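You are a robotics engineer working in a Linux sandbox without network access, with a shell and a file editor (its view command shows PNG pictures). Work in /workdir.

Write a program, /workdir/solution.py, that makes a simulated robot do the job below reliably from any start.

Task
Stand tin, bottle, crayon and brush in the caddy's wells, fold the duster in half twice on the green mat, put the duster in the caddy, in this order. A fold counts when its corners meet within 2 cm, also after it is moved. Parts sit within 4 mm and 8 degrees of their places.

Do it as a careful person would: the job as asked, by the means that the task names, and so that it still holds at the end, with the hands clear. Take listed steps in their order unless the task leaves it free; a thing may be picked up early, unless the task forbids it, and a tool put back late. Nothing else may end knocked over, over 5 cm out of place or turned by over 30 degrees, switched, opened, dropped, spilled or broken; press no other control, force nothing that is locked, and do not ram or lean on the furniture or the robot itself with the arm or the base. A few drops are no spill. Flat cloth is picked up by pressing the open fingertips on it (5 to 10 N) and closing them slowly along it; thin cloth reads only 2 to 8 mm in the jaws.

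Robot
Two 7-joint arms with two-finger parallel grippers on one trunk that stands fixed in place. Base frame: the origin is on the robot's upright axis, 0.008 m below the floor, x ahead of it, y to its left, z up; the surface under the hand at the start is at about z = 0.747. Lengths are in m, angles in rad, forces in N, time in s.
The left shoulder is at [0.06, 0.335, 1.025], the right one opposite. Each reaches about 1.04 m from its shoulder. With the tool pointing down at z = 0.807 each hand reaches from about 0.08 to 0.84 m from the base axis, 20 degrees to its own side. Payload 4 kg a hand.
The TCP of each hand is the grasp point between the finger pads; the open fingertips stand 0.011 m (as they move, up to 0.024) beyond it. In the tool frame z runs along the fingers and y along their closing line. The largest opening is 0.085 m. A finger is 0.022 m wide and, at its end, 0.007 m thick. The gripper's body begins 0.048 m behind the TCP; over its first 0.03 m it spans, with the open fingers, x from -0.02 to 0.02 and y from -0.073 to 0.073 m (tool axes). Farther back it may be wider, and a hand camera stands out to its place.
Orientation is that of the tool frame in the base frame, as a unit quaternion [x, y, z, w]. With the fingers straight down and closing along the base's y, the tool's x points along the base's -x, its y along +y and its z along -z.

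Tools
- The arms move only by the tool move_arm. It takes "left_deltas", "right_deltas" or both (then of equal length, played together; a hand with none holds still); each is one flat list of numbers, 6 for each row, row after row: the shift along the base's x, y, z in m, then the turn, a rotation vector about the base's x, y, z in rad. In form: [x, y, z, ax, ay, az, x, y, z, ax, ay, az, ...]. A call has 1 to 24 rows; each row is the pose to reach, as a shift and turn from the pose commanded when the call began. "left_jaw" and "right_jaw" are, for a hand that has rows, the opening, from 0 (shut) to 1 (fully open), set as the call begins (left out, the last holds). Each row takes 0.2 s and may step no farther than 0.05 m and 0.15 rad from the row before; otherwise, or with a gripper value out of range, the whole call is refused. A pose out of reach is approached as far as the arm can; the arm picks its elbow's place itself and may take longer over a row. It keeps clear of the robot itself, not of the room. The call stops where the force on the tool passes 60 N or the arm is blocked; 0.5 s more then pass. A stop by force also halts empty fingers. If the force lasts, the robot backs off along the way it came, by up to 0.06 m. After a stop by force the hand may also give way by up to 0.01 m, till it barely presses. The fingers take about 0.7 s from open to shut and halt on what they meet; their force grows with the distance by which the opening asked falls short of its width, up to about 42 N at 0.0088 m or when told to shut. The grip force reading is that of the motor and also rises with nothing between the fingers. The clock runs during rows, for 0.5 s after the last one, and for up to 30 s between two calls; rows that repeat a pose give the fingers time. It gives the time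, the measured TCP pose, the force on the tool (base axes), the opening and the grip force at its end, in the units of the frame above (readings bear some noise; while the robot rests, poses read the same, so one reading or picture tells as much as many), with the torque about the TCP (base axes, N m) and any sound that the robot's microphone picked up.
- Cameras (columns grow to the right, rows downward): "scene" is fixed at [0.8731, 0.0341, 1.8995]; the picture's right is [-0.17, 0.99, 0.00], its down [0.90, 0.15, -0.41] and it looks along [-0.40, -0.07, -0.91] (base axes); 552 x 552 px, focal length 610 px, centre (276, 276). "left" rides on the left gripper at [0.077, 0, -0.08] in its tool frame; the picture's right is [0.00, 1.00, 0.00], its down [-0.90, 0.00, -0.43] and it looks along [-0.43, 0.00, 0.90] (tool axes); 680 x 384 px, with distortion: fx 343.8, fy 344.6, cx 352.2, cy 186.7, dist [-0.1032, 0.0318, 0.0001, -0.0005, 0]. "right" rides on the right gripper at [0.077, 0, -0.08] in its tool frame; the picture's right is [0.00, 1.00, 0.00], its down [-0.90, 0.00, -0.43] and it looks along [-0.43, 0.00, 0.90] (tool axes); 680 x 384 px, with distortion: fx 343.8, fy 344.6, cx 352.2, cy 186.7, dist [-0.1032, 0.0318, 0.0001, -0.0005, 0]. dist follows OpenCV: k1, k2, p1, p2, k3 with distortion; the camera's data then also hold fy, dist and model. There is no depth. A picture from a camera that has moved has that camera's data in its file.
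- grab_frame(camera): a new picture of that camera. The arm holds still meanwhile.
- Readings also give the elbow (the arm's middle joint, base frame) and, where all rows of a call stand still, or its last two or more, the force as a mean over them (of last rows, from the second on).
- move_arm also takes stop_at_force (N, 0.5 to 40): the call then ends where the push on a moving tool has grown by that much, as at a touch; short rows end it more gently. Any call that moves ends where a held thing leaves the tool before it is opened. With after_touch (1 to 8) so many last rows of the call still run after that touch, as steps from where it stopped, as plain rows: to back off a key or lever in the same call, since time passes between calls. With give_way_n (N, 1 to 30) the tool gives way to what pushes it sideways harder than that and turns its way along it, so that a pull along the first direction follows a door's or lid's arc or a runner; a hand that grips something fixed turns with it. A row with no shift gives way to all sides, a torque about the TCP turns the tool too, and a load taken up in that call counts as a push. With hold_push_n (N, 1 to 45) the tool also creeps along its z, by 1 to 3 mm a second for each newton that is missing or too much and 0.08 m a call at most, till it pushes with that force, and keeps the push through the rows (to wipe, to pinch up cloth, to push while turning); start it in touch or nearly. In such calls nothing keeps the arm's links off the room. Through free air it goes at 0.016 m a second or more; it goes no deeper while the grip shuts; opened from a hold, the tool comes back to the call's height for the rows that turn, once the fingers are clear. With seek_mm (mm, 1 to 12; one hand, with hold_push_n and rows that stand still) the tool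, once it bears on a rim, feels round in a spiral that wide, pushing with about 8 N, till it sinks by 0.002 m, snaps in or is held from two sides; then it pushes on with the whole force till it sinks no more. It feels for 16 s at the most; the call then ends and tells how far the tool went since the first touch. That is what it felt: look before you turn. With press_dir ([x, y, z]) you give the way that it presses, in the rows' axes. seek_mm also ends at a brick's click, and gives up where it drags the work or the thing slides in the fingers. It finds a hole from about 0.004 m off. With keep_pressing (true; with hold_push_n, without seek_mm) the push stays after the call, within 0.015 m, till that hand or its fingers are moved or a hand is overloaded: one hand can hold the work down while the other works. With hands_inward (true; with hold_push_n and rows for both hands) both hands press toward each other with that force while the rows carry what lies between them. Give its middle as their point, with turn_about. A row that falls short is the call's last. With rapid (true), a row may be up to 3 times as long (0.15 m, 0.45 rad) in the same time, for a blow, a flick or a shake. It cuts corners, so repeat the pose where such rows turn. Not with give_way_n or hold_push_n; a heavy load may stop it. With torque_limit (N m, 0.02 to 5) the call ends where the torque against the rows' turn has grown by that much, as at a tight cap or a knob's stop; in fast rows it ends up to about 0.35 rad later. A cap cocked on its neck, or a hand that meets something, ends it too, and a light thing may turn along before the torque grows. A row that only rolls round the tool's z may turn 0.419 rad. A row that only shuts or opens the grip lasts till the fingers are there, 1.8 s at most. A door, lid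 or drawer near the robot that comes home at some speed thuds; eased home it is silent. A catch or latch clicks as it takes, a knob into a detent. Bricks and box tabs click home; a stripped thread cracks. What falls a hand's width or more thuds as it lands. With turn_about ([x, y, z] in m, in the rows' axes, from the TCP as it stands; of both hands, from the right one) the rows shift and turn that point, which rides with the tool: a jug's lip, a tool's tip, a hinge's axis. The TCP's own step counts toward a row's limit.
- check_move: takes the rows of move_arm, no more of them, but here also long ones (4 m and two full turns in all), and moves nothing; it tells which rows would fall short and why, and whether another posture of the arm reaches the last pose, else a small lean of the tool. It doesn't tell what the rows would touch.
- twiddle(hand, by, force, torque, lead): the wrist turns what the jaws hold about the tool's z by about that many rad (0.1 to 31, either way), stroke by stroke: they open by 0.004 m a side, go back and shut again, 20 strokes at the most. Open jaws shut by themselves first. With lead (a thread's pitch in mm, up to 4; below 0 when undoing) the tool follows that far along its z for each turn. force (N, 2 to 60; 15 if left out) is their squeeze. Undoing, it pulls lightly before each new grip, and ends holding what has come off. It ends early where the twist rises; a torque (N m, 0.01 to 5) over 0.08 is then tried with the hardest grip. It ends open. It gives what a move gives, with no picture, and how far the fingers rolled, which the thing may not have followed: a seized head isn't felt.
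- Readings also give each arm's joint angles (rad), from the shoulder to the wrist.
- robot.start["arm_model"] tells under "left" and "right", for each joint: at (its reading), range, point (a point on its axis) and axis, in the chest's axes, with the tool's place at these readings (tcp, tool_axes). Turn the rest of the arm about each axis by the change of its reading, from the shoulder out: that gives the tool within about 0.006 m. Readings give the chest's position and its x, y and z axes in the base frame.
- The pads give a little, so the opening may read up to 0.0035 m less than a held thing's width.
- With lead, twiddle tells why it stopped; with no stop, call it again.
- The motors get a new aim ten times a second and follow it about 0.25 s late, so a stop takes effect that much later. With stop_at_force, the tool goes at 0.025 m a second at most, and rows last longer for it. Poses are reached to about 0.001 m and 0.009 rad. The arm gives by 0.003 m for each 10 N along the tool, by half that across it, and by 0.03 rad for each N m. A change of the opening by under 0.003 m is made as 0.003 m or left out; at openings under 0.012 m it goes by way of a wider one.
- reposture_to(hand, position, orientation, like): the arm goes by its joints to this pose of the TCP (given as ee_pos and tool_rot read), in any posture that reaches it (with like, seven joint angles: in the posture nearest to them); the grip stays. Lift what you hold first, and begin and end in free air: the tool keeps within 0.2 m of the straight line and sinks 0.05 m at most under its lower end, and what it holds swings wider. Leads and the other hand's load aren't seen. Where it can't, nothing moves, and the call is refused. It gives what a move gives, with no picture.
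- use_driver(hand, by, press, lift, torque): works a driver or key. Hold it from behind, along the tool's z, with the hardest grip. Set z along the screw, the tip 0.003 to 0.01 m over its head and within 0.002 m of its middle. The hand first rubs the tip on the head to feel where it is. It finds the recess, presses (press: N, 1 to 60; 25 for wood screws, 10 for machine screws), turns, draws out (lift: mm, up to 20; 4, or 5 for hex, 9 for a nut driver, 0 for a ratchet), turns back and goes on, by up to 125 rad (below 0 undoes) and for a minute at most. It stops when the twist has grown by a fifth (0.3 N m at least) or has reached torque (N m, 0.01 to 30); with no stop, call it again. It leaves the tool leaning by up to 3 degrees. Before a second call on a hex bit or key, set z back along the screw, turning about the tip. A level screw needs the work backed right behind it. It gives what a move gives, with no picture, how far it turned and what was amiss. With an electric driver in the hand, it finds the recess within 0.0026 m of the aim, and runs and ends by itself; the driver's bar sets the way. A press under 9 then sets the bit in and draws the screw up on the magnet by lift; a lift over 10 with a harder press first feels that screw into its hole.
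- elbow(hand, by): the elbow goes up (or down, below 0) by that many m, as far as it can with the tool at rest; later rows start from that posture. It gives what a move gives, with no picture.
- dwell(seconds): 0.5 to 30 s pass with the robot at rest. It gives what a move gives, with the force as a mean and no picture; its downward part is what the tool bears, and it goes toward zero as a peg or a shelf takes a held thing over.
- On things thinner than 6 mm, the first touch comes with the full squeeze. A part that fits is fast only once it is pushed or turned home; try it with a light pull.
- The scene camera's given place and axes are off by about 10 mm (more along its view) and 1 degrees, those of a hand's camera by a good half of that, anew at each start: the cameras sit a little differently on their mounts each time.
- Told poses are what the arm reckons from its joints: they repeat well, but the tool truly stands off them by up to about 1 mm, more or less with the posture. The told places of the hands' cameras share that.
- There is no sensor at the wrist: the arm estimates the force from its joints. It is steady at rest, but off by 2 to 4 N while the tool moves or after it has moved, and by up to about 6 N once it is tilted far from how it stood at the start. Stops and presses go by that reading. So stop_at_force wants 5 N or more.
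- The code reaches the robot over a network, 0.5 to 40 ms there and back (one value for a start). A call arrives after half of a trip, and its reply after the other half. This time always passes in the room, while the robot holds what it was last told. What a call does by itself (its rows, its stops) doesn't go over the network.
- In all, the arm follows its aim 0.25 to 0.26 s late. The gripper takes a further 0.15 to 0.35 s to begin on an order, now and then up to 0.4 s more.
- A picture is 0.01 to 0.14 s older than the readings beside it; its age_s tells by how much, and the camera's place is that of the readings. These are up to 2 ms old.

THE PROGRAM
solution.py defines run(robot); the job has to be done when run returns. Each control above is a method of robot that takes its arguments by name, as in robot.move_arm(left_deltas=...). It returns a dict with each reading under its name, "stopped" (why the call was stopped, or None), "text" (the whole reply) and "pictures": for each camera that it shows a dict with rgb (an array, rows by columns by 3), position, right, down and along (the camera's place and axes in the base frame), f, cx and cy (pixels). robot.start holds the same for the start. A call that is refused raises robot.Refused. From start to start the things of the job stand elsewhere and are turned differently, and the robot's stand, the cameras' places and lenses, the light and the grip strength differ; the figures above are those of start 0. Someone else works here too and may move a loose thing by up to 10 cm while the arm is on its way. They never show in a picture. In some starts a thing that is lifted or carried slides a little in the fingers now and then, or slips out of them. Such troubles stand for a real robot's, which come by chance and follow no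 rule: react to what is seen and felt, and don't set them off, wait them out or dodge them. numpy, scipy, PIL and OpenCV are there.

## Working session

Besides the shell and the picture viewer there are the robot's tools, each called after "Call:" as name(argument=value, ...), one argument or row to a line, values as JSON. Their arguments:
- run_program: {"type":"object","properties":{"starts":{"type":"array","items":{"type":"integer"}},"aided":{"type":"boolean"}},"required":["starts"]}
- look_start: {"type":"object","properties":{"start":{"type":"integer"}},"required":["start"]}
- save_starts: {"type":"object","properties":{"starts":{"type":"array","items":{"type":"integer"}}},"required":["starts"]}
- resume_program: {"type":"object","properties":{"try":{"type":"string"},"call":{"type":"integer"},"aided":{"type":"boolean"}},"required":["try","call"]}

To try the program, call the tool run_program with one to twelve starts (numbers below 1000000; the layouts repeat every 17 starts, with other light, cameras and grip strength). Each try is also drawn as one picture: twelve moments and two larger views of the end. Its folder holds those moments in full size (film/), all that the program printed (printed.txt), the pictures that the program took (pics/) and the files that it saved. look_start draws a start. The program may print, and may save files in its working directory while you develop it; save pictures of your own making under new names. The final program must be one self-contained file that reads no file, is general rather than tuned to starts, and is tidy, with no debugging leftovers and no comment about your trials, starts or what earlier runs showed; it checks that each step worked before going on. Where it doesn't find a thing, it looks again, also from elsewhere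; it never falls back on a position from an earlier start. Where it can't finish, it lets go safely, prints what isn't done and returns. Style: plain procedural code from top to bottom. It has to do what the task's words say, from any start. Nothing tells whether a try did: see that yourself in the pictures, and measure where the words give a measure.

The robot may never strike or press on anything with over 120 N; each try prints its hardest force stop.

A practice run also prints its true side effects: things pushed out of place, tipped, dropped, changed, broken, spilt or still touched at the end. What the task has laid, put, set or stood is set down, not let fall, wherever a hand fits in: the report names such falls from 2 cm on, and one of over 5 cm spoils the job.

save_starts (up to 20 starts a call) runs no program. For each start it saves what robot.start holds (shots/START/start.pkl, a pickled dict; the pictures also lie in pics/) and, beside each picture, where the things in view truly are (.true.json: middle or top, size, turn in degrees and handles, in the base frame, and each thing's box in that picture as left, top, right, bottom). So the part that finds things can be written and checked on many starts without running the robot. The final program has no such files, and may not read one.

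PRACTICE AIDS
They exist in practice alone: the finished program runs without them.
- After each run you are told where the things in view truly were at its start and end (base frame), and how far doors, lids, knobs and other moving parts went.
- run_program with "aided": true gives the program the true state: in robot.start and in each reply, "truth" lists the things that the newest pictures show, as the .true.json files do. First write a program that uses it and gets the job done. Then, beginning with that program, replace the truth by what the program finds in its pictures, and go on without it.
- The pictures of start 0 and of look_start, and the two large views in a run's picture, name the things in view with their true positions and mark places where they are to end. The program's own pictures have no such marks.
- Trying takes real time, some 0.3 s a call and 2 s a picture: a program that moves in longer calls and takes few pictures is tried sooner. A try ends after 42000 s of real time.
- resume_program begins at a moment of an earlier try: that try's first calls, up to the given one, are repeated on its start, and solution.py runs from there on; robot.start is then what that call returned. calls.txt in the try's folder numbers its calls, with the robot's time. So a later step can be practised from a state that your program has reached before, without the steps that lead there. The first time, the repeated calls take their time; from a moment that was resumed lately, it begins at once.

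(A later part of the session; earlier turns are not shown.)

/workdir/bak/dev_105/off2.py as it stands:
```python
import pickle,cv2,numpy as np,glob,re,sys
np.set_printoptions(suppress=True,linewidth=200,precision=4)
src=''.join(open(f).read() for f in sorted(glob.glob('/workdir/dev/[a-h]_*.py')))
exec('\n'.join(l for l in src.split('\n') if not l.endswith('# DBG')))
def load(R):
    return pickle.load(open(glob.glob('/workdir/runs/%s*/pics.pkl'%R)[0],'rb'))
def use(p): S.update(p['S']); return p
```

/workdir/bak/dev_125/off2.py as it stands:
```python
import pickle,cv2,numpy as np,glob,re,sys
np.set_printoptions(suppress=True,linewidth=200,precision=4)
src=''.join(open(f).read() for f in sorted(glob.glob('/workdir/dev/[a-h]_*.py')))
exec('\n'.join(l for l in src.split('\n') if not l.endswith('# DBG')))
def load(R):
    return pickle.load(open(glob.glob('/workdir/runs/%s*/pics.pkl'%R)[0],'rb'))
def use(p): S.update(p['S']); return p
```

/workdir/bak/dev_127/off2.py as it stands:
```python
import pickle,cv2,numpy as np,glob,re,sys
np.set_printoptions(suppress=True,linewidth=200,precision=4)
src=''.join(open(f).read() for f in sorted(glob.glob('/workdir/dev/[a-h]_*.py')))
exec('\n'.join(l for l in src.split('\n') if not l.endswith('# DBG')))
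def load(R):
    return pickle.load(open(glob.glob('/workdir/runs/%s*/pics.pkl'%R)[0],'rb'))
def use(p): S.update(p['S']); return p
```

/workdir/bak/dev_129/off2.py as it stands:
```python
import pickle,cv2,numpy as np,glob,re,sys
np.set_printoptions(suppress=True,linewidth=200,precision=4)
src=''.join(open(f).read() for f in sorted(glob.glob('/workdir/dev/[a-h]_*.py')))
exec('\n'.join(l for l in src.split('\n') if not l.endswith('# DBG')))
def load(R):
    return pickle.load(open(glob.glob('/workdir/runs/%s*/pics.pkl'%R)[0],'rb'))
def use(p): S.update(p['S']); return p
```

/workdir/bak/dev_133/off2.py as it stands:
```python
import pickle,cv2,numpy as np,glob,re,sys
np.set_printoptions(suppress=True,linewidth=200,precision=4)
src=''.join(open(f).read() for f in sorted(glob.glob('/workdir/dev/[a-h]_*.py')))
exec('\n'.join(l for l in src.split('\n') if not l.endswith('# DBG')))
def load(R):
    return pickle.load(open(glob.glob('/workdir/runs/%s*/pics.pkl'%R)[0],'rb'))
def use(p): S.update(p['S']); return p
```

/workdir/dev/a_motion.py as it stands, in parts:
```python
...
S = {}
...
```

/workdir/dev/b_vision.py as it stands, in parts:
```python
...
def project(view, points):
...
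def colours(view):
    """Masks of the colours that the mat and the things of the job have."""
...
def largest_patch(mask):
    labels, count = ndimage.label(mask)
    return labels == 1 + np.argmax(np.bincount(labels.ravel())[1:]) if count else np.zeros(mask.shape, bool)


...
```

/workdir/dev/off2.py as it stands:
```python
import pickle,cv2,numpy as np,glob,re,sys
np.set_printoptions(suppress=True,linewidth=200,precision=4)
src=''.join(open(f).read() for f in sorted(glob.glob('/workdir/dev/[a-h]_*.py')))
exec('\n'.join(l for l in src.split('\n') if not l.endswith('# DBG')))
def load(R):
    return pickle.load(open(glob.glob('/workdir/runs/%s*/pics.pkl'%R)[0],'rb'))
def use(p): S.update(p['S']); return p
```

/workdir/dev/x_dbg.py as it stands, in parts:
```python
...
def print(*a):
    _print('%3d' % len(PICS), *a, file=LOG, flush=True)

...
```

Call:
run_program(
  starts=[234,235,236,237,238,239,240,241,242,243,244,245],
)

```text
start 234: the program ran to its end; ended at 832 s after 473 calls; force stops 0; side effects: none; picture: runs/134_start234/film.png
truly, at the start (base frame, m): caddy middle [0.512, -0.404, 0.752], turned 75.0 degrees; wax tin middle [0.469, -0.027, 0.753], turned 107.0 degrees; oil bottle middle [0.656, -0.132, 0.778], turned 0.0 degrees; filler crayon middle [0.644, -0.203, 0.772], turned -68.0 degrees; buffing brush middle [0.393, -0.205, 0.755], turned 74.0 degrees; duster middle [0.546, 0.145, 0.76], its own corners [[0.671, 0.151, 0.742], [0.571, 0.143, 0.739], [0.419, 0.109, 0.739], [0.585, 0.189, 0.745]], 24% lying open; green mat top [0.669, -0.101, 0.739], turned 90.0 degrees; caddy top [0.544, -0.413, 0.744], turned -105.0 degrees; scrap tray middle [0.458, 0.391, 0.75], turned -90.0 degrees; short divider middle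 [0.6, -0.615, 0.754], turned -90.0 degrees; drawer pull middle [0.399, -0.644, 0.76], turned -90.0 degrees; long divider middle [0.474, -0.669, 0.754], turned -90.0 degrees; short divider middle [0.599, -0.657, 0.754], turned -90.0 degrees
truly, at the end (base frame, m): caddy middle [0.512, -0.404, 0.752], turned 75.0 degrees; wax tin middle [0.382, -0.452, 0.765], turned 59.0 degrees; oil bottle middle [0.397, -0.391, 0.79], turned 10.0 degrees; filler crayon middle [0.411, -0.341, 0.784], turned -34.0 degrees; buffing brush middle [0.426, -0.289, 0.767], turned 166.0 degrees; duster middle [0.543, -0.412, 0.746], its own corners [[0.453, -0.46, 0.748], [0.454, -0.463, 0.744], [0.455, -0.466, 0.754], [0.455, -0.464, 0.748]], 27% lying open; green mat top [0.669, -0.101, 0.739], turned 90.0 degrees; caddy top [0.544, -0.413, 0.744], turned -105.0 degrees; drawer pull middle [0.399, -0.644, 0.76], turned -90.0 degrees; drawer pull middle [0.399, -0.704, 0.76], turned -90.0 degrees; long divider middle [0.474, -0.669, 0.754], turned -90.0 degrees; scrap tray middle [0.458, 0.391, 0.75], turned -90.0 degrees; shelf unit middle [0.624, 0.524, 0.787], turned -90.0 degrees; short divider middle [0.6, -0.615, 0.754], turned -90.0 degrees; short divider middle [0.599, -0.657, 0.754], turned -90.0 degrees; drawer side middle [0.599, -0.7, 0.767], turned -90.0 degrees

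start 235: the program ran to its end; ended at 161 s after 89 calls; force stops 0; side effects: none; picture: runs/134_start235/film.png
truly, at the start (base frame, m): caddy middle [0.692, -0.29, 0.756], turned -11.0 degrees; wax tin middle [0.488, -0.149, 0.757], turned -149.0 degrees; oil bottle middle [0.649, -0.07, 0.782], turned -156.0 degrees; filler crayon middle [0.474, 0.109, 0.776], turned 91.0 degrees; buffing brush middle [0.451, 0.057, 0.759], turned -105.0 degrees; duster middle [0.573, 0.192, 0.762], its own corners [[0.699, 0.209, 0.744], [0.6, 0.187, 0.743], [0.451, 0.108, 0.743], [0.581, 0.237, 0.781]], 19% lying open; green mat top [0.655, 0.008, 0.743], turned 87.0 degrees; caddy top [0.686, -0.322, 0.748], turned 169.0 degrees; short divider middle [0.561, -0.503, 0.758], turned -93.0 degrees; short divider middle [0.558, -0.545, 0.758], turned -93.0 degrees; drawer pull middle [0.359, -0.522, 0.764], turned -93.0 degrees; long divider middle [0.433, -0.551, 0.758], turned -93.0 degrees
truly, at the end (base frame, m): caddy middle [0.692, -0.29, 0.756], turned -11.0 degrees; wax tin middle [0.636, -0.163, 0.769], turned -160.0 degrees; oil bottle middle [0.696, -0.175, 0.794], turned -180.0 degrees; filler crayon middle [0.751, -0.012, 0.752], turned -75.0 degrees; buffing brush middle [0.451, 0.057, 0.759], turned -105.0 degrees; duster middle [0.573, 0.192, 0.762], its own corners [[0.699, 0.209, 0.744], [0.6, 0.187, 0.743], [0.456, 0.102, 0.743], [0.581, 0.237, 0.781]], 19% lying open; green mat top [0.655, 0.008, 0.743], turned 87.0 degrees; caddy top [0.686, -0.322, 0.748], turned 169.0 degrees; drawer pull middle [0.356, -0.581, 0.764], turned -93.0 degrees; drawer pull middle [0.359, -0.522, 0.764], turned -93.0 degrees; cherry insert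 middle [0.403, 0.656, 0.78], turned -93.0 degrees; cherry insert middle [0.453, 0.653, 0.78], turned -93.0 degrees; long divider middle [0.433, -0.551, 0.758], turned -93.0 degrees; cherry insert middle [0.503, 0.65, 0.78], turned -93.0 degrees; scrap tray middle [0.468, 0.509, 0.754], turned -93.0 degrees; drawer end middle [0.323, -0.79, 0.771], turned -93.0 degrees
Stopped: the crayon is out of reach
Not done: stand the crayon in its well
Not done: stand the brush in its well
Not done: fold the duster twice and put it in the caddy

start 236: the program ran to its end; ended at 576 s after 319 calls; force stops 0; side effects: none; picture: runs/134_start236/film.png
truly, at the start (base frame, m): caddy middle [0.529, -0.422, 0.761], turned -89.0 degrees; wax tin middle [0.427, -0.189, 0.763], turned -100.0 degrees; oil bottle middle [0.419, -0.064, 0.788], turned -96.0 degrees; filler crayon middle [0.716, -0.242, 0.781], turned 93.0 degrees; buffing brush middle [0.612, -0.231, 0.765], turned -18.0 degrees; duster middle [0.596, 0.168, 0.766], its own corners [[0.713, 0.137, 0.749], [0.615, 0.156, 0.749], [0.447, 0.153, 0.749], [0.62, 0.241, 0.749]], 27% lying open; green mat top [0.687, -0.132, 0.748], turned 83.0 degrees; caddy top [0.496, -0.423, 0.753], turned 91.0 degrees; short divider middle [0.557, -0.634, 0.764], turned -97.0 degrees; drawer pull middle [0.355, -0.638, 0.769], turned -97.0 degrees; long divider middle [0.426, -0.673, 0.764], turned -97.0 degrees; short divider middle [0.551, -0.676, 0.764], turned -97.0 degrees; drawer side middle [0.546, -0.719, 0.776], turned -97.0 degrees; drawer pull middle [0.347, -0.698, 0.769], turned -97.0 degrees; drawer side middle [0.54, -0.763, 0.776], turned -97.0 degrees
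truly, at the end (base frame, m): caddy middle [0.529, -0.422, 0.761], turned -89.0 degrees; wax tin middle [0.642, -0.34, 0.775], turned -112.0 degrees; oil bottle middle [0.643, -0.403, 0.8], turned 178.0 degrees; filler crayon middle [0.645, -0.455, 0.793], turned 20.0 degrees; buffing brush middle [0.645, -0.51, 0.777], turned -180.0 degrees; duster middle [0.497, -0.418, 0.756], its own corners [[0.571, -0.347, 0.755], [0.569, -0.349, 0.756], [0.568, -0.345, 0.761], [0.574, -0.349, 0.754]], 26% lying open; green mat top [0.687, -0.132, 0.748], turned 83.0 degrees; caddy top [0.496, -0.423, 0.753], turned 91.0 degrees; drawer pull middle [0.355, -0.638, 0.769], turned -97.0 degrees; drawer pull middle [0.347, -0.698, 0.769], turned -97.0 degrees; long divider middle [0.426, -0.673, 0.764], turned -97.0 degrees; short divider middle [0.557, -0.634, 0.764], turned -97.0 degrees; short divider middle [0.551, -0.676, 0.764], turned -97.0 degrees; drawer side middle [0.546, -0.719, 0.776], turned -97.0 degrees; drawer side middle [0.54, -0.763, 0.776], turned -97.0 degrees; scrap tray middle [0.537, 0.382, 0.759], turned -97.0 degrees

start 237: the program ran to its end; ended at 1493 s after 768 calls; force stops 0; side effects: none; picture: runs/134_start237/film.png
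truly, at the start (base frame, m): caddy middle [0.448, -0.195, 0.751], turned -89.0 degrees; wax tin middle [0.307, -0.003, 0.753], turned 177.0 degrees; oil bottle middle [0.591, 0.029, 0.778], turned -64.0 degrees; filler crayon middle [0.288, 0.205, 0.771], turned -57.0 degrees; buffing brush middle [0.352, 0.071, 0.755], turned 112.0 degrees; duster middle [0.457, 0.343, 0.759], its own corners [[0.583, 0.358, 0.742], [0.483, 0.352, 0.739], [0.397, 0.232, 0.739], [0.466, 0.396, 0.766]], 24% lying open; green mat top [0.581, 0.129, 0.738], turned 94.0 degrees; caddy top [0.415, -0.196, 0.743], turned 91.0 degrees; short divider middle [0.549, -0.389, 0.754], turned -86.0 degrees; drawer pull middle [0.351, -0.432, 0.759], turned -86.0 degrees
truly, at the end (base frame, m): caddy middle [0.448, -0.195, 0.751], turned -89.0 degrees; wax tin middle [0.56, -0.112, 0.765], turned 146.0 degrees; oil bottle middle [0.562, -0.174, 0.79], turned -49.0 degrees; filler crayon middle [0.562, -0.225, 0.783], turned -55.0 degrees; buffing brush middle [0.563, -0.281, 0.767], turned -178.0 degrees; duster middle [0.418, -0.195, 0.746], its own corners [[0.484, -0.266, 0.752], [0.492, -0.27, 0.748], [0.491, -0.272, 0.749], [0.485, -0.264, 0.752]], 26% lying open; green mat top [0.581, 0.129, 0.738], turned 94.0 degrees; caddy top [0.415, -0.196, 0.743], turned 91.0 degrees; drawer pull middle [0.355, -0.492, 0.759], turned -86.0 degrees; scrap tray middle [0.336, 0.604, 0.749], turned -86.0 degrees; drawer end middle [0.347, -0.703, 0.766], turned -86.0 degrees; drawer pull middle [0.351, -0.432, 0.759], turned -86.0 degrees; drawer face middle [0.411, -0.698, 0.763], turned -86.0 degrees; long divider middle [0.427, -0.452, 0.754], turned -86.0 degrees; drawer side middle [0.557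, -0.519, 0.766], turned -86.0 degrees; drawer side middle [0.554, -0.474, 0.766], turned -86.0 degrees

start 238: the program ran to its end; ended at 685 s after 378 calls; force stops 0; side effects: none; picture: runs/134_start238/film.png
truly, at the start (base frame, m): caddy middle [0.52, -0.303, 0.757], turned -90.0 degrees; wax tin middle [0.63, -0.096, 0.758], turned 56.0 degrees; oil bottle middle [0.489, 0.094, 0.784], turned 161.0 degrees; filler crayon middle [0.357, -0.073, 0.777], turned -85.0 degrees; buffing brush middle [0.454, -0.053, 0.76], turned -118.0 degrees; duster middle [0.513, 0.213, 0.761], its own corners [[0.633, 0.247, 0.746], [0.535, 0.224, 0.745], [0.391, 0.116, 0.745], [0.512, 0.274, 0.745]], 25% lying open; green mat top [0.649, -0.023, 0.744], turned 89.0 degrees; caddy top [0.487, -0.303, 0.749], turned 90.0 degrees; short divider middle [0.572, -0.536, 0.76], turned -91.0 degrees; drawer pull middle [0.371, -0.562, 0.765], turned -91.0 degrees
truly, at the end (base frame, m): caddy middle [0.52, -0.303, 0.757], turned -90.0 degrees; wax tin middle [0.634, -0.222, 0.771], turned 42.0 degrees; oil bottle middle [0.634, -0.284, 0.796], turned 165.0 degrees; filler crayon middle [0.635, -0.337, 0.789], turned 171.0 degrees; buffing brush middle [0.635, -0.392, 0.772], turned -179.0 degrees; duster middle [0.484, -0.298, 0.752], its own corners [[0.56, -0.232, 0.75], [0.558, -0.231, 0.755], [0.563, -0.23, 0.753], [0.559, -0.227, 0.751]], 26% lying open; green mat top [0.649, -0.023, 0.744], turned 89.0 degrees; caddy top [0.487, -0.303, 0.749], turned 90.0 degrees; drawer pull middle [0.371, -0.562, 0.765], turned -91.0 degrees; drawer pull middle [0.37, -0.622, 0.765], turned -91.0 degrees; long divider middle [0.445, -0.588,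 0.76], turned -91.0 degrees; scrap tray middle [0.447, 0.472, 0.755], turned -91.0 degrees; drawer end middle [0.343, -0.831, 0.772], turned -91.0 degrees; drawer side middle [0.57, -0.621, 0.772], turned -91.0 degrees; short divider middle [0.571, -0.578, 0.76], turned -91.0 degrees; short divider middle [0.572, -0.536, 0.76], turned -91.0 degrees

start 239: the program ran to its end; ended at 557 s after 314 calls; force stops 0; side effects: none; picture: runs/134_start239/film.png
truly, at the start (base frame, m): caddy middle [0.531, -0.255, 0.755], turned -82.0 degrees; wax tin middle [0.651, -0.068, 0.757], turned 115.0 degrees; oil bottle middle [0.569, -0.01, 0.782], turned -135.0 degrees; filler crayon middle [0.477, 0.09, 0.775], turned -122.0 degrees; buffing brush middle [0.391, -0.058, 0.759], turned 42.0 degrees; duster middle [0.501, 0.246, 0.762], its own corners [[0.6, 0.312, 0.745], [0.522, 0.251, 0.743], [0.428, 0.105, 0.743], [0.507, 0.301, 0.744]], 25% lying open; green mat top [0.618, 0.039, 0.742], turned 96.0 degrees; caddy top [0.499, -0.259, 0.747], turned 98.0 degrees; short divider middle [0.608, -0.48, 0.758], turned -84.0 degrees; short divider middle [0.612, -0.522, 0.758], turned -84.0 degrees; long divider middle [0.49, -0.548, 0.758], turned -84.0 degrees
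truly, at the end (base frame, m): caddy middle [0.531, -0.255, 0.755], turned -82.0 degrees; wax tin middle [0.634, -0.161, 0.769], turned 109.0 degrees; oil bottle middle [0.643, -0.222, 0.794], turned -105.0 degrees; filler crayon middle [0.649, -0.274, 0.787], turned 145.0 degrees; buffing brush middle [0.656, -0.328, 0.771], turned 8.0 degrees; duster middle [0.5, -0.253, 0.75], its own corners [[0.565, -0.175, 0.749], [0.563, -0.175, 0.75], [0.561, -0.172, 0.751], [0.566, -0.175, 0.748]], 26% lying open; green mat top [0.618, 0.039, 0.742], turned 96.0 degrees; caddy top [0.499, -0.259, 0.747], turned 98.0 degrees; drawer pull middle [0.412, -0.531, 0.763], turned -84.0 degrees; drawer pull middle [0.419, -0.591, 0.763], turned -84.0 degrees; scrap tray middle [0.352, 0.503, 0.753], turned -84.0 degrees; long divider middle [0.49, -0.548, 0.758], turned -84.0 degrees; drawer end middle [0.42, -0.802, 0.771], turned -84.0 degrees; drawer face middle [0.484, -0.795, 0.767], turned -84.0 degrees; drawer side middle [0.617, -0.565, 0.771], turned -84.0 degrees; short divider middle [0.612, -0.522, 0.758], turned -84.0 degrees

start 240: the program ran to its end; ended at 1265 s after 661 calls; force stops 0; side effects: none; picture: runs/134_start240/film.png
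truly, at the start (base frame, m): caddy middle [0.625, -0.274, 0.757], turned -80.0 degrees; wax tin middle [0.49, -0.112, 0.758], turned 163.0 degrees; oil bottle middle [0.617, -0.022, 0.784], turned 168.0 degrees; filler crayon middle [0.589, -0.128, 0.777], turned 173.0 degrees; buffing brush middle [0.561, 0.058, 0.76], turned 101.0 degrees; duster middle [0.52, 0.252, 0.763], its own corners [[0.632, 0.278, 0.745], [0.528, 0.262, 0.745], [0.391, 0.161, 0.745], [0.537, 0.309, 0.747]], 26% lying open; green mat top [0.706, 0.01, 0.744], turned 99.0 degrees; caddy top [0.592, -0.279, 0.749], turned 100.0 degrees; drawer pull middle [0.526, -0.569, 0.765], turned -81.0 degrees
truly, at the end (base frame, m): caddy middle [0.625, -0.274, 0.757], turned -80.0 degrees; wax tin middle [0.725, -0.176, 0.771], turned 145.0 degrees; oil bottle middle [0.735, -0.237, 0.796], turned -166.0 degrees; filler crayon middle [0.744, -0.29, 0.789], turned 50.0 degrees; buffing brush middle [0.752, -0.344, 0.772], turned 9.0 degrees; duster middle [0.593, -0.277, 0.752], its own corners [[0.657, -0.195, 0.752], [0.657, -0.194, 0.75], [0.655, -0.197, 0.75], [0.65, -0.198, 0.764]], 25% lying open; green mat top [0.706, 0.01, 0.744], turned 99.0 degrees; caddy top [0.592, -0.279, 0.749], turned 100.0 degrees; scrap tray middle [0.419, 0.462, 0.755], turned -81.0 degrees; drawer pull middle [0.526, -0.569, 0.765], turned -81.0 degrees; drawer pull middle [0.535, -0.628, 0.765], turned -81.0 degrees; long divider middle [0.604, -0.583, 0.76], turned -81.0 degrees

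start 241: the program ran to its end; ended at 801 s after 435 calls; force stops 0; side effects: none; picture: runs/134_start241/film.png
truly, at the start (base frame, m): caddy middle [0.572, -0.255, 0.758], turned -89.0 degrees; wax tin middle [0.335, -0.208, 0.76], turned 110.0 degrees; oil bottle middle [0.563, -0.01, 0.785], turned 88.0 degrees; filler crayon middle [0.345, -0.102, 0.778], turned 124.0 degrees; buffing brush middle [0.424, 0.009, 0.762], turned 34.0 degrees; duster middle [0.537, 0.18, 0.765], its own corners [[0.644, 0.217, 0.746], [0.554, 0.187, 0.746], [0.489, 0.108, 0.75], [0.551, 0.218, 0.755]], 20% lying open; green mat top [0.622, -0.061, 0.745], turned 88.0 degrees; caddy top [0.539, -0.256, 0.75], turned 91.0 degrees; short divider middle [0.543, -0.573, 0.761], turned -92.0 degrees; scrap tray middle [0.422, 0.435, 0.756], turned -92.0 degrees
truly, at the end (base frame, m): caddy middle [0.6, -0.177, 0.758], turned -86.0 degrees; wax tin middle [0.707, -0.091, 0.772], turned 100.0 degrees; oil bottle middle [0.712, -0.152, 0.797], turned -163.0 degrees; filler crayon middle [0.716, -0.202, 0.79], turned 117.0 degrees; buffing brush middle [0.719, -0.261, 0.774], turned 4.0 degrees; duster middle [0.567, -0.178, 0.753], its own corners [[0.637, -0.101, 0.751], [0.633, -0.104, 0.754], [0.63, -0.1, 0.76], [0.639, -0.102, 0.751]], 26% lying open; green mat top [0.622, -0.061, 0.745], turned 88.0 degrees; caddy top [0.567, -0.179, 0.75], turned 94.0 degrees; drawer pull middle [0.342, -0.598, 0.766], turned -92.0 degrees; drawer pull middle [0.34, -0.658, 0.766], turned -92.0 degrees; long divider middle [0.416, -0.625, 0.761], turned -92.0 degrees; scrap tray middle [0.422, 0.435, 0.756], turned -92.0 degrees; short divider middle [0.543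, -0.573, 0.761], turned -92.0 degrees; drawer side middle [0.54, -0.658, 0.773], turned -92.0 degrees; short divider middle [0.542, -0.615, 0.761], turned -92.0 degrees; shelf unit middle [0.59, 0.566, 0.793], turned -92.0 degrees

start 242: the program ran to its end; ended at 1683 s after 876 calls; force stops 0; side effects: none; picture: runs/134_start242/film.png
truly, at the start (base frame, m): caddy middle [0.743, -0.21, 0.761], turned 94.0 degrees; wax tin middle [0.628, -0.019, 0.763], turned -160.0 degrees; oil bottle middle [0.593, 0.092, 0.788], turned 9.0 degrees; filler crayon middle [0.527, -0.165, 0.781], turned 31.0 degrees; buffing brush middle [0.426, 0.028, 0.765], turned 114.0 degrees; duster middle [0.47, 0.297, 0.767], its own corners [[0.595, 0.311, 0.752], [0.495, 0.295, 0.749], [0.363, 0.205, 0.749], [0.486, 0.342, 0.749]], 25% lying open; green mat top [0.686, 0.054, 0.748], turned 102.0 degrees; caddy top [0.775, -0.208, 0.753], turned -86.0 degrees; drawer pull middle [0.538, -0.534, 0.769], turned -78.0 degrees; short divider middle [0.728, -0.464, 0.764], turned -78.0 degrees; long divider middle [0.617, -0.543, 0.764], turned -78.0 degrees; short divider middle [0.736, -0.505, 0.764], turned -78.0 degrees; drawer pull middle [0.551, -0.593, 0.769], turned -78.0 degrees; drawer side middle [0.745, -0.547, 0.777], turned -78.0 degrees; scrap tray middle [0.374, 0.489, 0.759], turned -78.0 degrees; drawer side middle [0.755, -0.591, 0.777], turned -78.0 degrees
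truly, at the end (base frame, m): caddy middle [0.743, -0.21, 0.761], turned 94.0 degrees; wax tin middle [0.634, -0.297, 0.775], turned 177.0 degrees; oil bottle middle [0.631, -0.235, 0.8], turned 26.0 degrees; filler crayon middle [0.626, -0.184, 0.793], turned 71.0 degrees; buffing brush middle [0.623, -0.128, 0.777], turned -177.0 degrees; duster middle [0.77, -0.209, 0.756], its own corners [[0.704, -0.288, 0.763], [0.708, -0.291, 0.761], [0.703, -0.285, 0.765], [0.716, -0.269, 0.756]], 26% lying open; green mat top [0.686, 0.054, 0.748], turned 102.0 degrees; caddy top [0.775, -0.208, 0.753], turned -86.0 degrees; cherry insert middle [0.322, 0.624, 0.786], turned -78.0 degrees; cherry insert middle [0.371, 0.635, 0.786], turned -78.0 degrees; cherry insert middle [0.42, 0.645, 0.786], turned -78.0 degrees; scrap tray middle [0.374, 0.489, 0.759], turned -78.0 degrees; shelf unit middle [0.508, 0.655, 0.796], turned -78.0 degrees; drawer pull middle [0.538, -0.534, 0.769], turned -78.0 degrees; drawer pull middle [0.551, -0.593, 0.769], turned -78.0 degrees; long divider middle [0.617, -0.543, 0.764], turned -78.0 degrees

start 243: the program ran to its end; ended at 618 s after 345 calls; force stops 0; side effects: none; picture: runs/134_start243/film.png
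truly, at the start (base frame, m): caddy middle [0.691, -0.337, 0.751], turned -108.0 degrees; wax tin middle [0.711, -0.089, 0.752], turned 138.0 degrees; oil bottle middle [0.523, -0.134, 0.778], turned 33.0 degrees; filler crayon middle [0.466, -0.216, 0.771], turned 11.0 degrees; buffing brush middle [0.465, -0.054, 0.754], turned -159.0 degrees; duster middle [0.574, 0.148, 0.756], its own corners [[0.695, 0.167, 0.742], [0.602, 0.155, 0.738], [0.468, 0.046, 0.739], [0.599, 0.199, 0.739]], 25% lying open; green mat top [0.73, -0.123, 0.738], turned 88.0 degrees; caddy top [0.659, -0.327, 0.743], turned 72.0 degrees; scrap tray middle [0.535, 0.375, 0.749], turned -92.0 degrees; cherry insert middle [0.518, 0.519, 0.775], turned -92.0 degrees; cherry insert middle [0.568, 0.517, 0.775], turned -92.0 degrees
truly, at the end (base frame, m): caddy middle [0.691, -0.337, 0.751], turned -108.0 degrees; wax tin middle [0.824, -0.297, 0.765], turned 131.0 degrees; oil bottle middle [0.805, -0.356, 0.79], turned 19.0 degrees; filler crayon middle [0.789, -0.406, 0.783], turned 22.0 degrees; buffing brush middle [0.771, -0.458, 0.766], turned 162.0 degrees; duster middle [0.661, -0.327, 0.746], its own corners [[0.704, -0.424, 0.744], [0.706, -0.422, 0.747], [0.705, -0.418, 0.747], [0.706, -0.417, 0.748]], 26% lying open; green mat top [0.73, -0.123, 0.738], turned 88.0 degrees; caddy top [0.659, -0.327, 0.743], turned 72.0 degrees; drawer pull middle [0.444, -0.657, 0.759], turned -92.0 degrees; drawer pull middle [0.442, -0.717, 0.759], turned -92.0 degrees; long divider middle [0.518, -0.685, 0.754], turned -92.0 degrees; scrap tray middle [0.535, 0.375, 0.749], turned -92.0 degrees

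start 244: the program ran to its end; ended at 1293 s after 705 calls; force stops 0; side effects: none; picture: runs/134_start244/film.png
truly, at the start (base frame, m): caddy middle [0.56, -0.394, 0.75], turned -94.0 degrees; wax tin middle [0.687, -0.182, 0.751], turned 175.0 degrees; oil bottle middle [0.567, -0.223, 0.776], turned -139.0 degrees; filler crayon middle [0.671, -0.086, 0.77], turned -92.0 degrees; buffing brush middle [0.472, -0.117, 0.753], turned -67.0 degrees; duster middle [0.602, 0.102, 0.758], its own corners [[0.708, 0.139, 0.739], [0.63, 0.099, 0.737], [0.484, 0.03, 0.737], [0.631, 0.168, 0.737]], 24% lying open; green mat top [0.725, -0.087, 0.737], turned 87.0 degrees; caddy top [0.527, -0.392, 0.742], turned 86.0 degrees; short divider middle [0.637, -0.599, 0.752], turned -93.0 degrees; drawer pull middle [0.436, -0.62, 0.758], turned -93.0 degrees; long divider middle [0.51, -0.648, 0.752], turned -93.0 degrees; short divider middle [0.635, -0.641, 0.752], turned -93.0 degrees; drawer pull middle [0.433, -0.68, 0.758], turned -93.0 degrees; drawer side middle [0.633, -0.684, 0.765], turned -93.0 degrees
truly, at the end (base frame, m): caddy middle [0.645, -0.423, 0.75], turned -98.0 degrees; wax tin middle [0.769, -0.361, 0.763], turned 111.0 degrees; oil bottle middle [0.761, -0.422, 0.788], turned -164.0 degrees; filler crayon middle [0.753, -0.473, 0.782], turned -53.0 degrees; buffing brush middle [0.745, -0.529, 0.765], turned 172.0 degrees; duster middle [0.614, -0.421, 0.745], its own corners [[0.671, -0.508, 0.742], [0.681, -0.497, 0.752], [0.673, -0.507, 0.746], [0.672, -0.509, 0.743]], 26% lying open; green mat top [0.725, -0.087, 0.737], turned 87.0 degrees; caddy top [0.612, -0.418, 0.742], turned 82.0 degrees; drawer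 pull middle [0.436, -0.62, 0.758], turned -93.0 degrees; drawer pull middle [0.433, -0.68, 0.758], turned -93.0 degrees; long divider middle [0.51, -0.648, 0.752], turned -93.0 degrees; scrap tray middle [0.532, 0.412, 0.748], turned -93.0 degrees

start 245: the program ran to its end; ended at 624 s after 337 calls; force stops 0; side effects: none; picture: runs/134_start245/film.png
truly, at the start (base frame, m): caddy middle [0.574, -0.454, 0.755], turned -110.0 degrees; wax tin middle [0.596, -0.233, 0.757], turned -120.0 degrees; oil bottle middle [0.516, -0.048, 0.782], turned 117.0 degrees; filler crayon middle [0.448, -0.14, 0.775], turned -85.0 degrees; buffing brush middle [0.693, -0.225, 0.759], turned -62.0 degrees; duster middle [0.602, 0.074, 0.762], its own corners [[0.723, 0.096, 0.743], [0.628, 0.071, 0.743], [0.505, -0.026, 0.743], [0.583, 0.154, 0.743]], 25% lying open; green mat top [0.654, -0.172, 0.742], turned 77.0 degrees; caddy top [0.543, -0.442, 0.747], turned 70.0 degrees
truly, at the end (base frame, m): caddy middle [0.574, -0.454, 0.755], turned -110.0 degrees; wax tin middle [0.709, -0.418, 0.769], turned -141.0 degrees; oil bottle middle [0.687, -0.476, 0.794], turned 124.0 degrees; filler crayon middle [0.67, -0.524, 0.787], turned -76.0 degrees; buffing brush middle [0.651, -0.577, 0.771], turned 160.0 degrees; duster middle [0.546, -0.444, 0.75], its own corners [[0.587, -0.54, 0.749], [0.58, -0.534, 0.75], [0.588, -0.53, 0.759], [0.588, -0.54, 0.748]], 26% lying open; green mat top [0.654, -0.172, 0.742], turned 77.0 degrees; caddy top [0.543, -0.442, 0.747], turned 70.0 degrees; drawer pull middle [0.276, -0.646, 0.763], turned -103.0 degrees; drawer pull middle [0.263, -0.704, 0.763], turned -103.0 degrees; long divider middle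 [0.344, -0.687, 0.758], turned -103.0 degrees; short divider middle [0.478, -0.66, 0.758], turned -103.0 degrees; short divider middle [0.469, -0.701, 0.758], turned -103.0 degrees; drawer side middle [0.459, -0.743, 0.77], turned -103.0 degrees; drawer side middle [0.449, -0.787, 0.77], turned -103.0 degrees
```

```bash
cd /workdir; ls runs/134_start242 runs/134_start242/pics | head -30; ls runs/134_start242/pics | wc -l; df -h /workdir | tail -1; python3 - <<'EOF'
import numpy as np
C={234:[[0.453, -0.46, 0.748], [0.454, -0.463, 0.744], [0.455, -0.466, 0.754], [0.455, -0.464, 0.748]],
236:[[0.571, -0.347, 0.755], [0.569, -0.349, 0.756], [0.568, -0.345, 0.761], [0.574, -0.349, 0.754]],
237:[[0.484, -0.266, 0.752], [0.492, -0.27, 0.748], [0.491, -0.272, 0.749], [0.485, -0.264, 0.752]],
238:[[0.56, -0.232, 0.75], [0.558, -0.231, 0.755], [0.563, -0.23, 0.753], [0.559, -0.227, 0.751]],
239:[[0.565, -0.175, 0.749], [0.563, -0.175, 0.75], [0.561, -0.172, 0.751], [0.566, -0.175, 0.748]],
240:[[0.657, -0.195, 0.752], [0.657, -0.194, 0.75], [0.655, -0.197, 0.75], [0.65, -0.198, 0.764]],
241:[[0.637, -0.101, 0.751], [0.633, -0.104, 0.754], [0.63, -0.1, 0.76], [0.639, -0.102, 0.751]],
242:[[0.704, -0.288, 0.763], [0.708, -0.291, 0.761], [0.703, -0.285, 0.765], [0.716, -0.269, 0.756]],
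243:[[0.704, -0.424, 0.744], [0.706, -0.422, 0.747], [0.705, -0.418, 0.747], [0.706, -0.417, 0.748]],
244:[[0.671, -0.508, 0.742], [0.681, -0.497, 0.752], [0.673, -0.507, 0.746], [0.672, -0.509, 0.743]],
245:[[0.587, -0.54, 0.749], [0.58, -0.534, 0.75], [0.588, -0.53, 0.759], [0.588, -0.54, 0.748]]}
for k,c in C.items():
    c=np.array(c); print(k,[int(round(1000*np.linalg.norm(c[i]-c[j]))) for i,j in ((0,1),(2,3),(1,2),(3,0),(0,2),(1,3))])
EOF
```

```text
runs/134_start242:
calls.txt
film
film.png
pics
printed.txt
solution.py

runs/134_start242/pics:
000_left.json
000_left.png
000_right.json
000_right.png
000_scene.json
000_scene.png
004_left.json
004_left.png
005_right.json
005_right.png
009_right.json
009_right.png
011_right.json
011_right.png
014_right.json
014_right.png
016_right.json
016_right.png
019_right.json
019_right.png
023_left.json
366
/dev/vda        252G   22G   60G  27% /
234 [5, 6, 10, 4, 9, 4]
236 [3, 10, 6, 4, 7, 5]
237 [10, 10, 2, 2, 10, 10]
238 [5, 5, 5, 5, 5, 6]
239 [2, 7, 4, 1, 5, 4]
240 [2, 15, 4, 14, 3, 16]
241 [6, 13, 8, 2, 11, 7]
242 [5, 22, 9, 24, 4, 24]
243 [4, 2, 4, 8, 7, 5]
244 [18, 4, 14, 2, 5, 17]
245 [9, 15, 13, 1, 14, 10]
```

View /workdir/runs/134_start242/film.png

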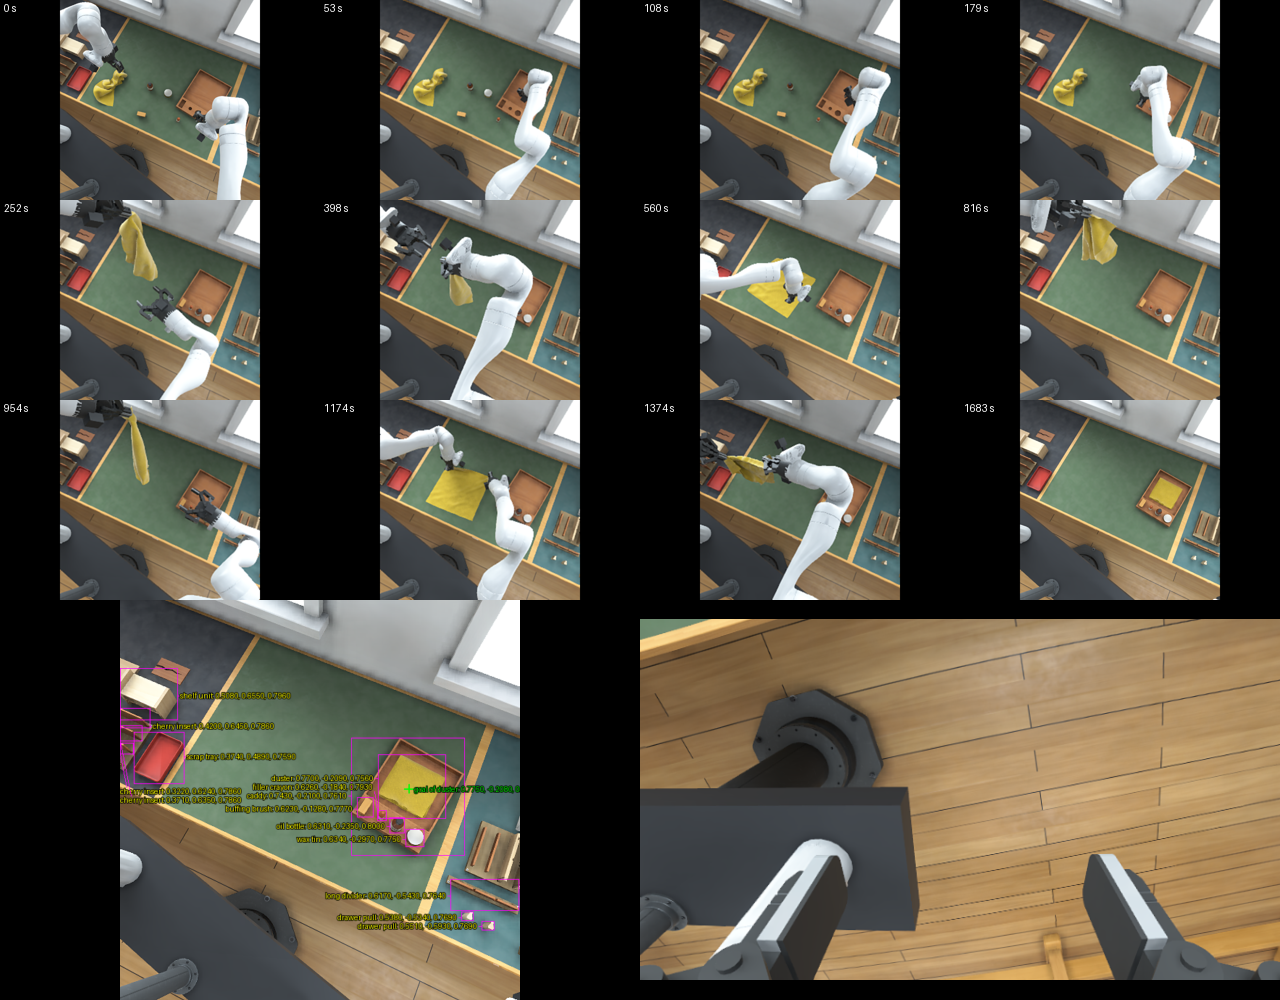

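View /workdir/runs/134_start235/film.png

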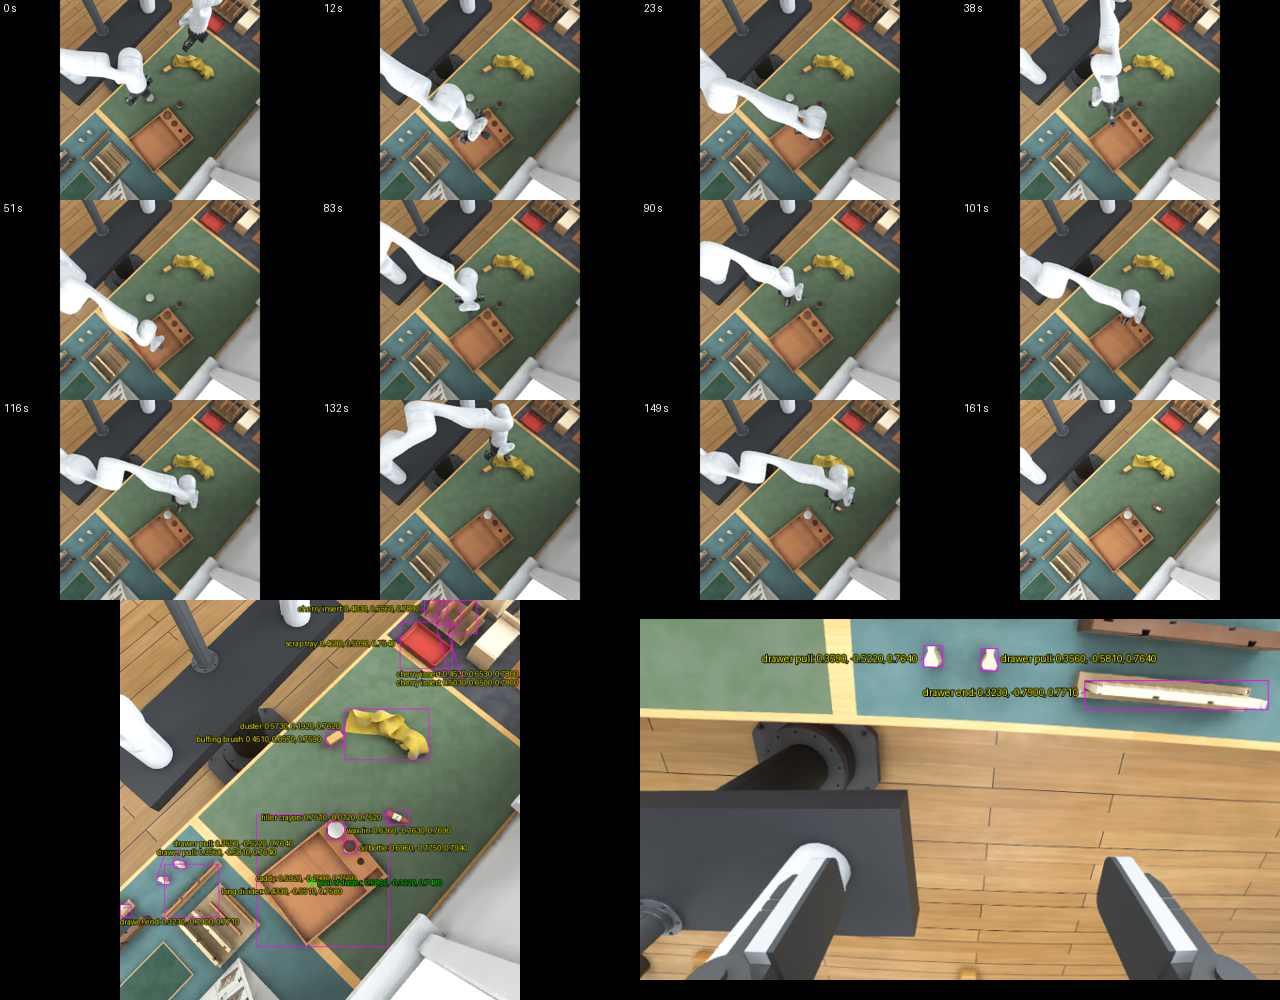

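```bash
cd /workdir && tail -75 runs/134_start242/calls.txt | cut -c1-200; ls runs/134_start242/pics | grep png | tail -22 | tr '\n' ' '; cat runs/134_start242/pics/$(ls runs/134_start242/pics | grep json | tail -1)
```

```text
802 1537.5 s move_arm
803 1539.0 s move_arm
804 1540.3 s move_arm
805 1541.3 s move_arm
806 1545.0 s move_arm
807 1553.6 s reposture_to
808 1554.7 s move_arm
809 1558.1 s move_arm
810 1558.1 s grab_frame
811 1558.2 s grab_frame
812 1562.3 s move_arm
813 1564.7 s move_arm
814 1565.8 s move_arm
815 1566.9 s move_arm
816 1568.5 s move_arm
817 1573.9 s move_arm
818 1575.9 s move_arm
819 1577.0 s move_arm
820 1577.9 s move_arm
821 1583.5 s move_arm
822 1584.4 s move_arm
823 1584.4 s grab_frame
824 1584.5 s grab_frame
825 1588.6 s move_arm
826 1592.5 s move_arm
827 1593.5 s move_arm
828 1595.2 s move_arm
829 1597.0 s move_arm
830 1598.6 s move_arm
831 1601.1 s move_arm
832 1602.4 s move_arm
833 1603.3 s move_arm
834 1606.1 s move_arm
835 1609.5 s move_arm
836 1609.5 s grab_frame
837 1613.3 s reposture_to
838 1615.5 s move_arm
839 1618.5 s move_arm
840 1621.4 s move_arm
841 1624.1 s move_arm
842 1625.7 s move_arm
843 1626.4 s move_arm
844 1628.1 s move_arm
845 1628.8 s move_arm
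846 1630.4 s move_arm
847 1631.1 s move_arm
848 1632.7 s move_arm
849 1633.4 s move_arm
850 1635.1 s move_arm
851 1636.0 s move_arm
852 1637.9 s move_arm
853 1638.7 s move_arm
854 1644.0 s move_arm
855 1644.7 s move_arm
856 1650.1 s move_arm
857 1650.8 s move_arm
858 1656.3 s move_arm
859 1657.8 s move_arm
860 1659.3 s move_arm
861 1661.1 s move_arm
862 1662.0 s move_arm
863 1667.5 s move_arm
864 1669.4 s move_arm
865 1669.4 s grab_frame
866 1669.5 s grab_frame
867 1674.3 s move_arm
868 1677.0 s move_arm
869 1677.1 s grab_frame
870 1678.0 s move_arm
871 1678.1 s grab_frame
872 1679.1 s move_arm
873 1679.1 s grab_frame
874 1680.1 s move_arm
875 1680.1 s grab_frame
876 1683.4 s move_arm
761_right.png 763_right.png 788_left.png 789_right.png 803_left.png 804_right.png 821_left.png 830_right.png 839_left.png 841_left.png 857_left.png 871_left.png 872_right.png 884_left.png 885_right.png 898_right.png 927_left.png 928_right.png 931_right.png 933_right.png 935_right.png 937_right.png {"position": [0.726, -0.1997, 1.0198], "right": [-0.3221, -0.9467, 0.0033], "down": [-0.8569, 0.2929, 0.4244], "along": [-0.4027, 0.1339, -0.9055], "f": 343.8, "cx": 352.2, "cy": 186.7, "fy": 344.6, "dist": [-0.1032, 0.0318, 0.0001, -0.0005, 0], "model": "radial", "age_s": 0.029}
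```

```bash
cd /workdir && tail -16 runs/134_start235/calls.txt | cut -c1-250; ls runs/134_start235/pics | grep png | tail -8 | tr '\n' ' '
```

```text
74 135.8 s move_arm
75 135.8 s grab_frame
76 138.8 s move_arm
77 138.8 s grab_frame
78 140.8 s move_arm
79 140.8 s grab_frame
80 145.3 s move_arm
81 147.1 s move_arm
82 148.5 s move_arm
83 150.6 s move_arm
84 150.6 s grab_frame
85 153.6 s move_arm
86 153.6 s grab_frame
87 157.0 s move_arm
88 157.0 s grab_frame
89 161.2 s move_arm
086_right.png 089_right.png 092_right.png 094_right.png 097_right.png 103_right.png 105_right.png 108_right.png 
```

```bash
cd /workdir && cat > dev/raw.py <<'EOF'
import json
exec(open('/workdir/dev/off2.py').read())
def raw(run,name):
    d=glob.glob('/workdir/runs/%s*/pics/%s*.png'%(run,name))[0]
    v=json.load(open(d[:-4]+'.json')); v={k:(np.array(x) if isinstance(x,list) else x) for k,x in v.items()}
    v['rgb']=cv2.imread(d)[...,::-1].copy(); v['camera']=d[:-4].split('_')[-1]; v['hands']={}
    S.setdefault('mount',{c:np.zeros(6) for c in ('left','right','scene')})
    return v
def crop(v,p,half,n=400):
    c=project(v,np.array(p)); r=int(half*v['f']/np.linalg.norm(p-v['position']))
    return cv2.resize(cv2.getRectSubPix(v['rgb'],(2*r,2*r),(float(c[0]),float(c[1]))),(n,n),interpolation=cv2.INTER_CUBIC)
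def sheet(ims,nc):
    ims=list(ims)
    while len(ims)%nc: ims.append(ims[0]*0)
    cv2.imwrite('/workdir/dev/t.png',np.vstack([np.hstack(ims[i:i+nc]) for i in range(0,len(ims),nc)])[...,::-1])
EOF
cat > /tmp/t.py <<'EOF'
exec(open('/workdir/dev/raw.py').read())
S['table']=0.748
ims=[]
for n in ('871','872','884','885','898','927','928','931'):
    v=raw('134_start242',n); m=largest_patch(colours(v)['yellow'])
    if m.sum()<500: ims.append(cv2.resize(v['rgb'],(400,400))); continue
    y,x=np.nonzero(m); r=int(max(np.ptp(x),np.ptp(y))*.62)
    ims.append(cv2.resize(cv2.getRectSubPix(v['rgb'],(2*r,2*r),((x.max()+x.min())/2,(y.max()+y.min())/2)),(400,400),interpolation=cv2.INTER_CUBIC))
sheet(ims,4)
EOF
python3 /tmp/t.py
```

```text
(no output)
```

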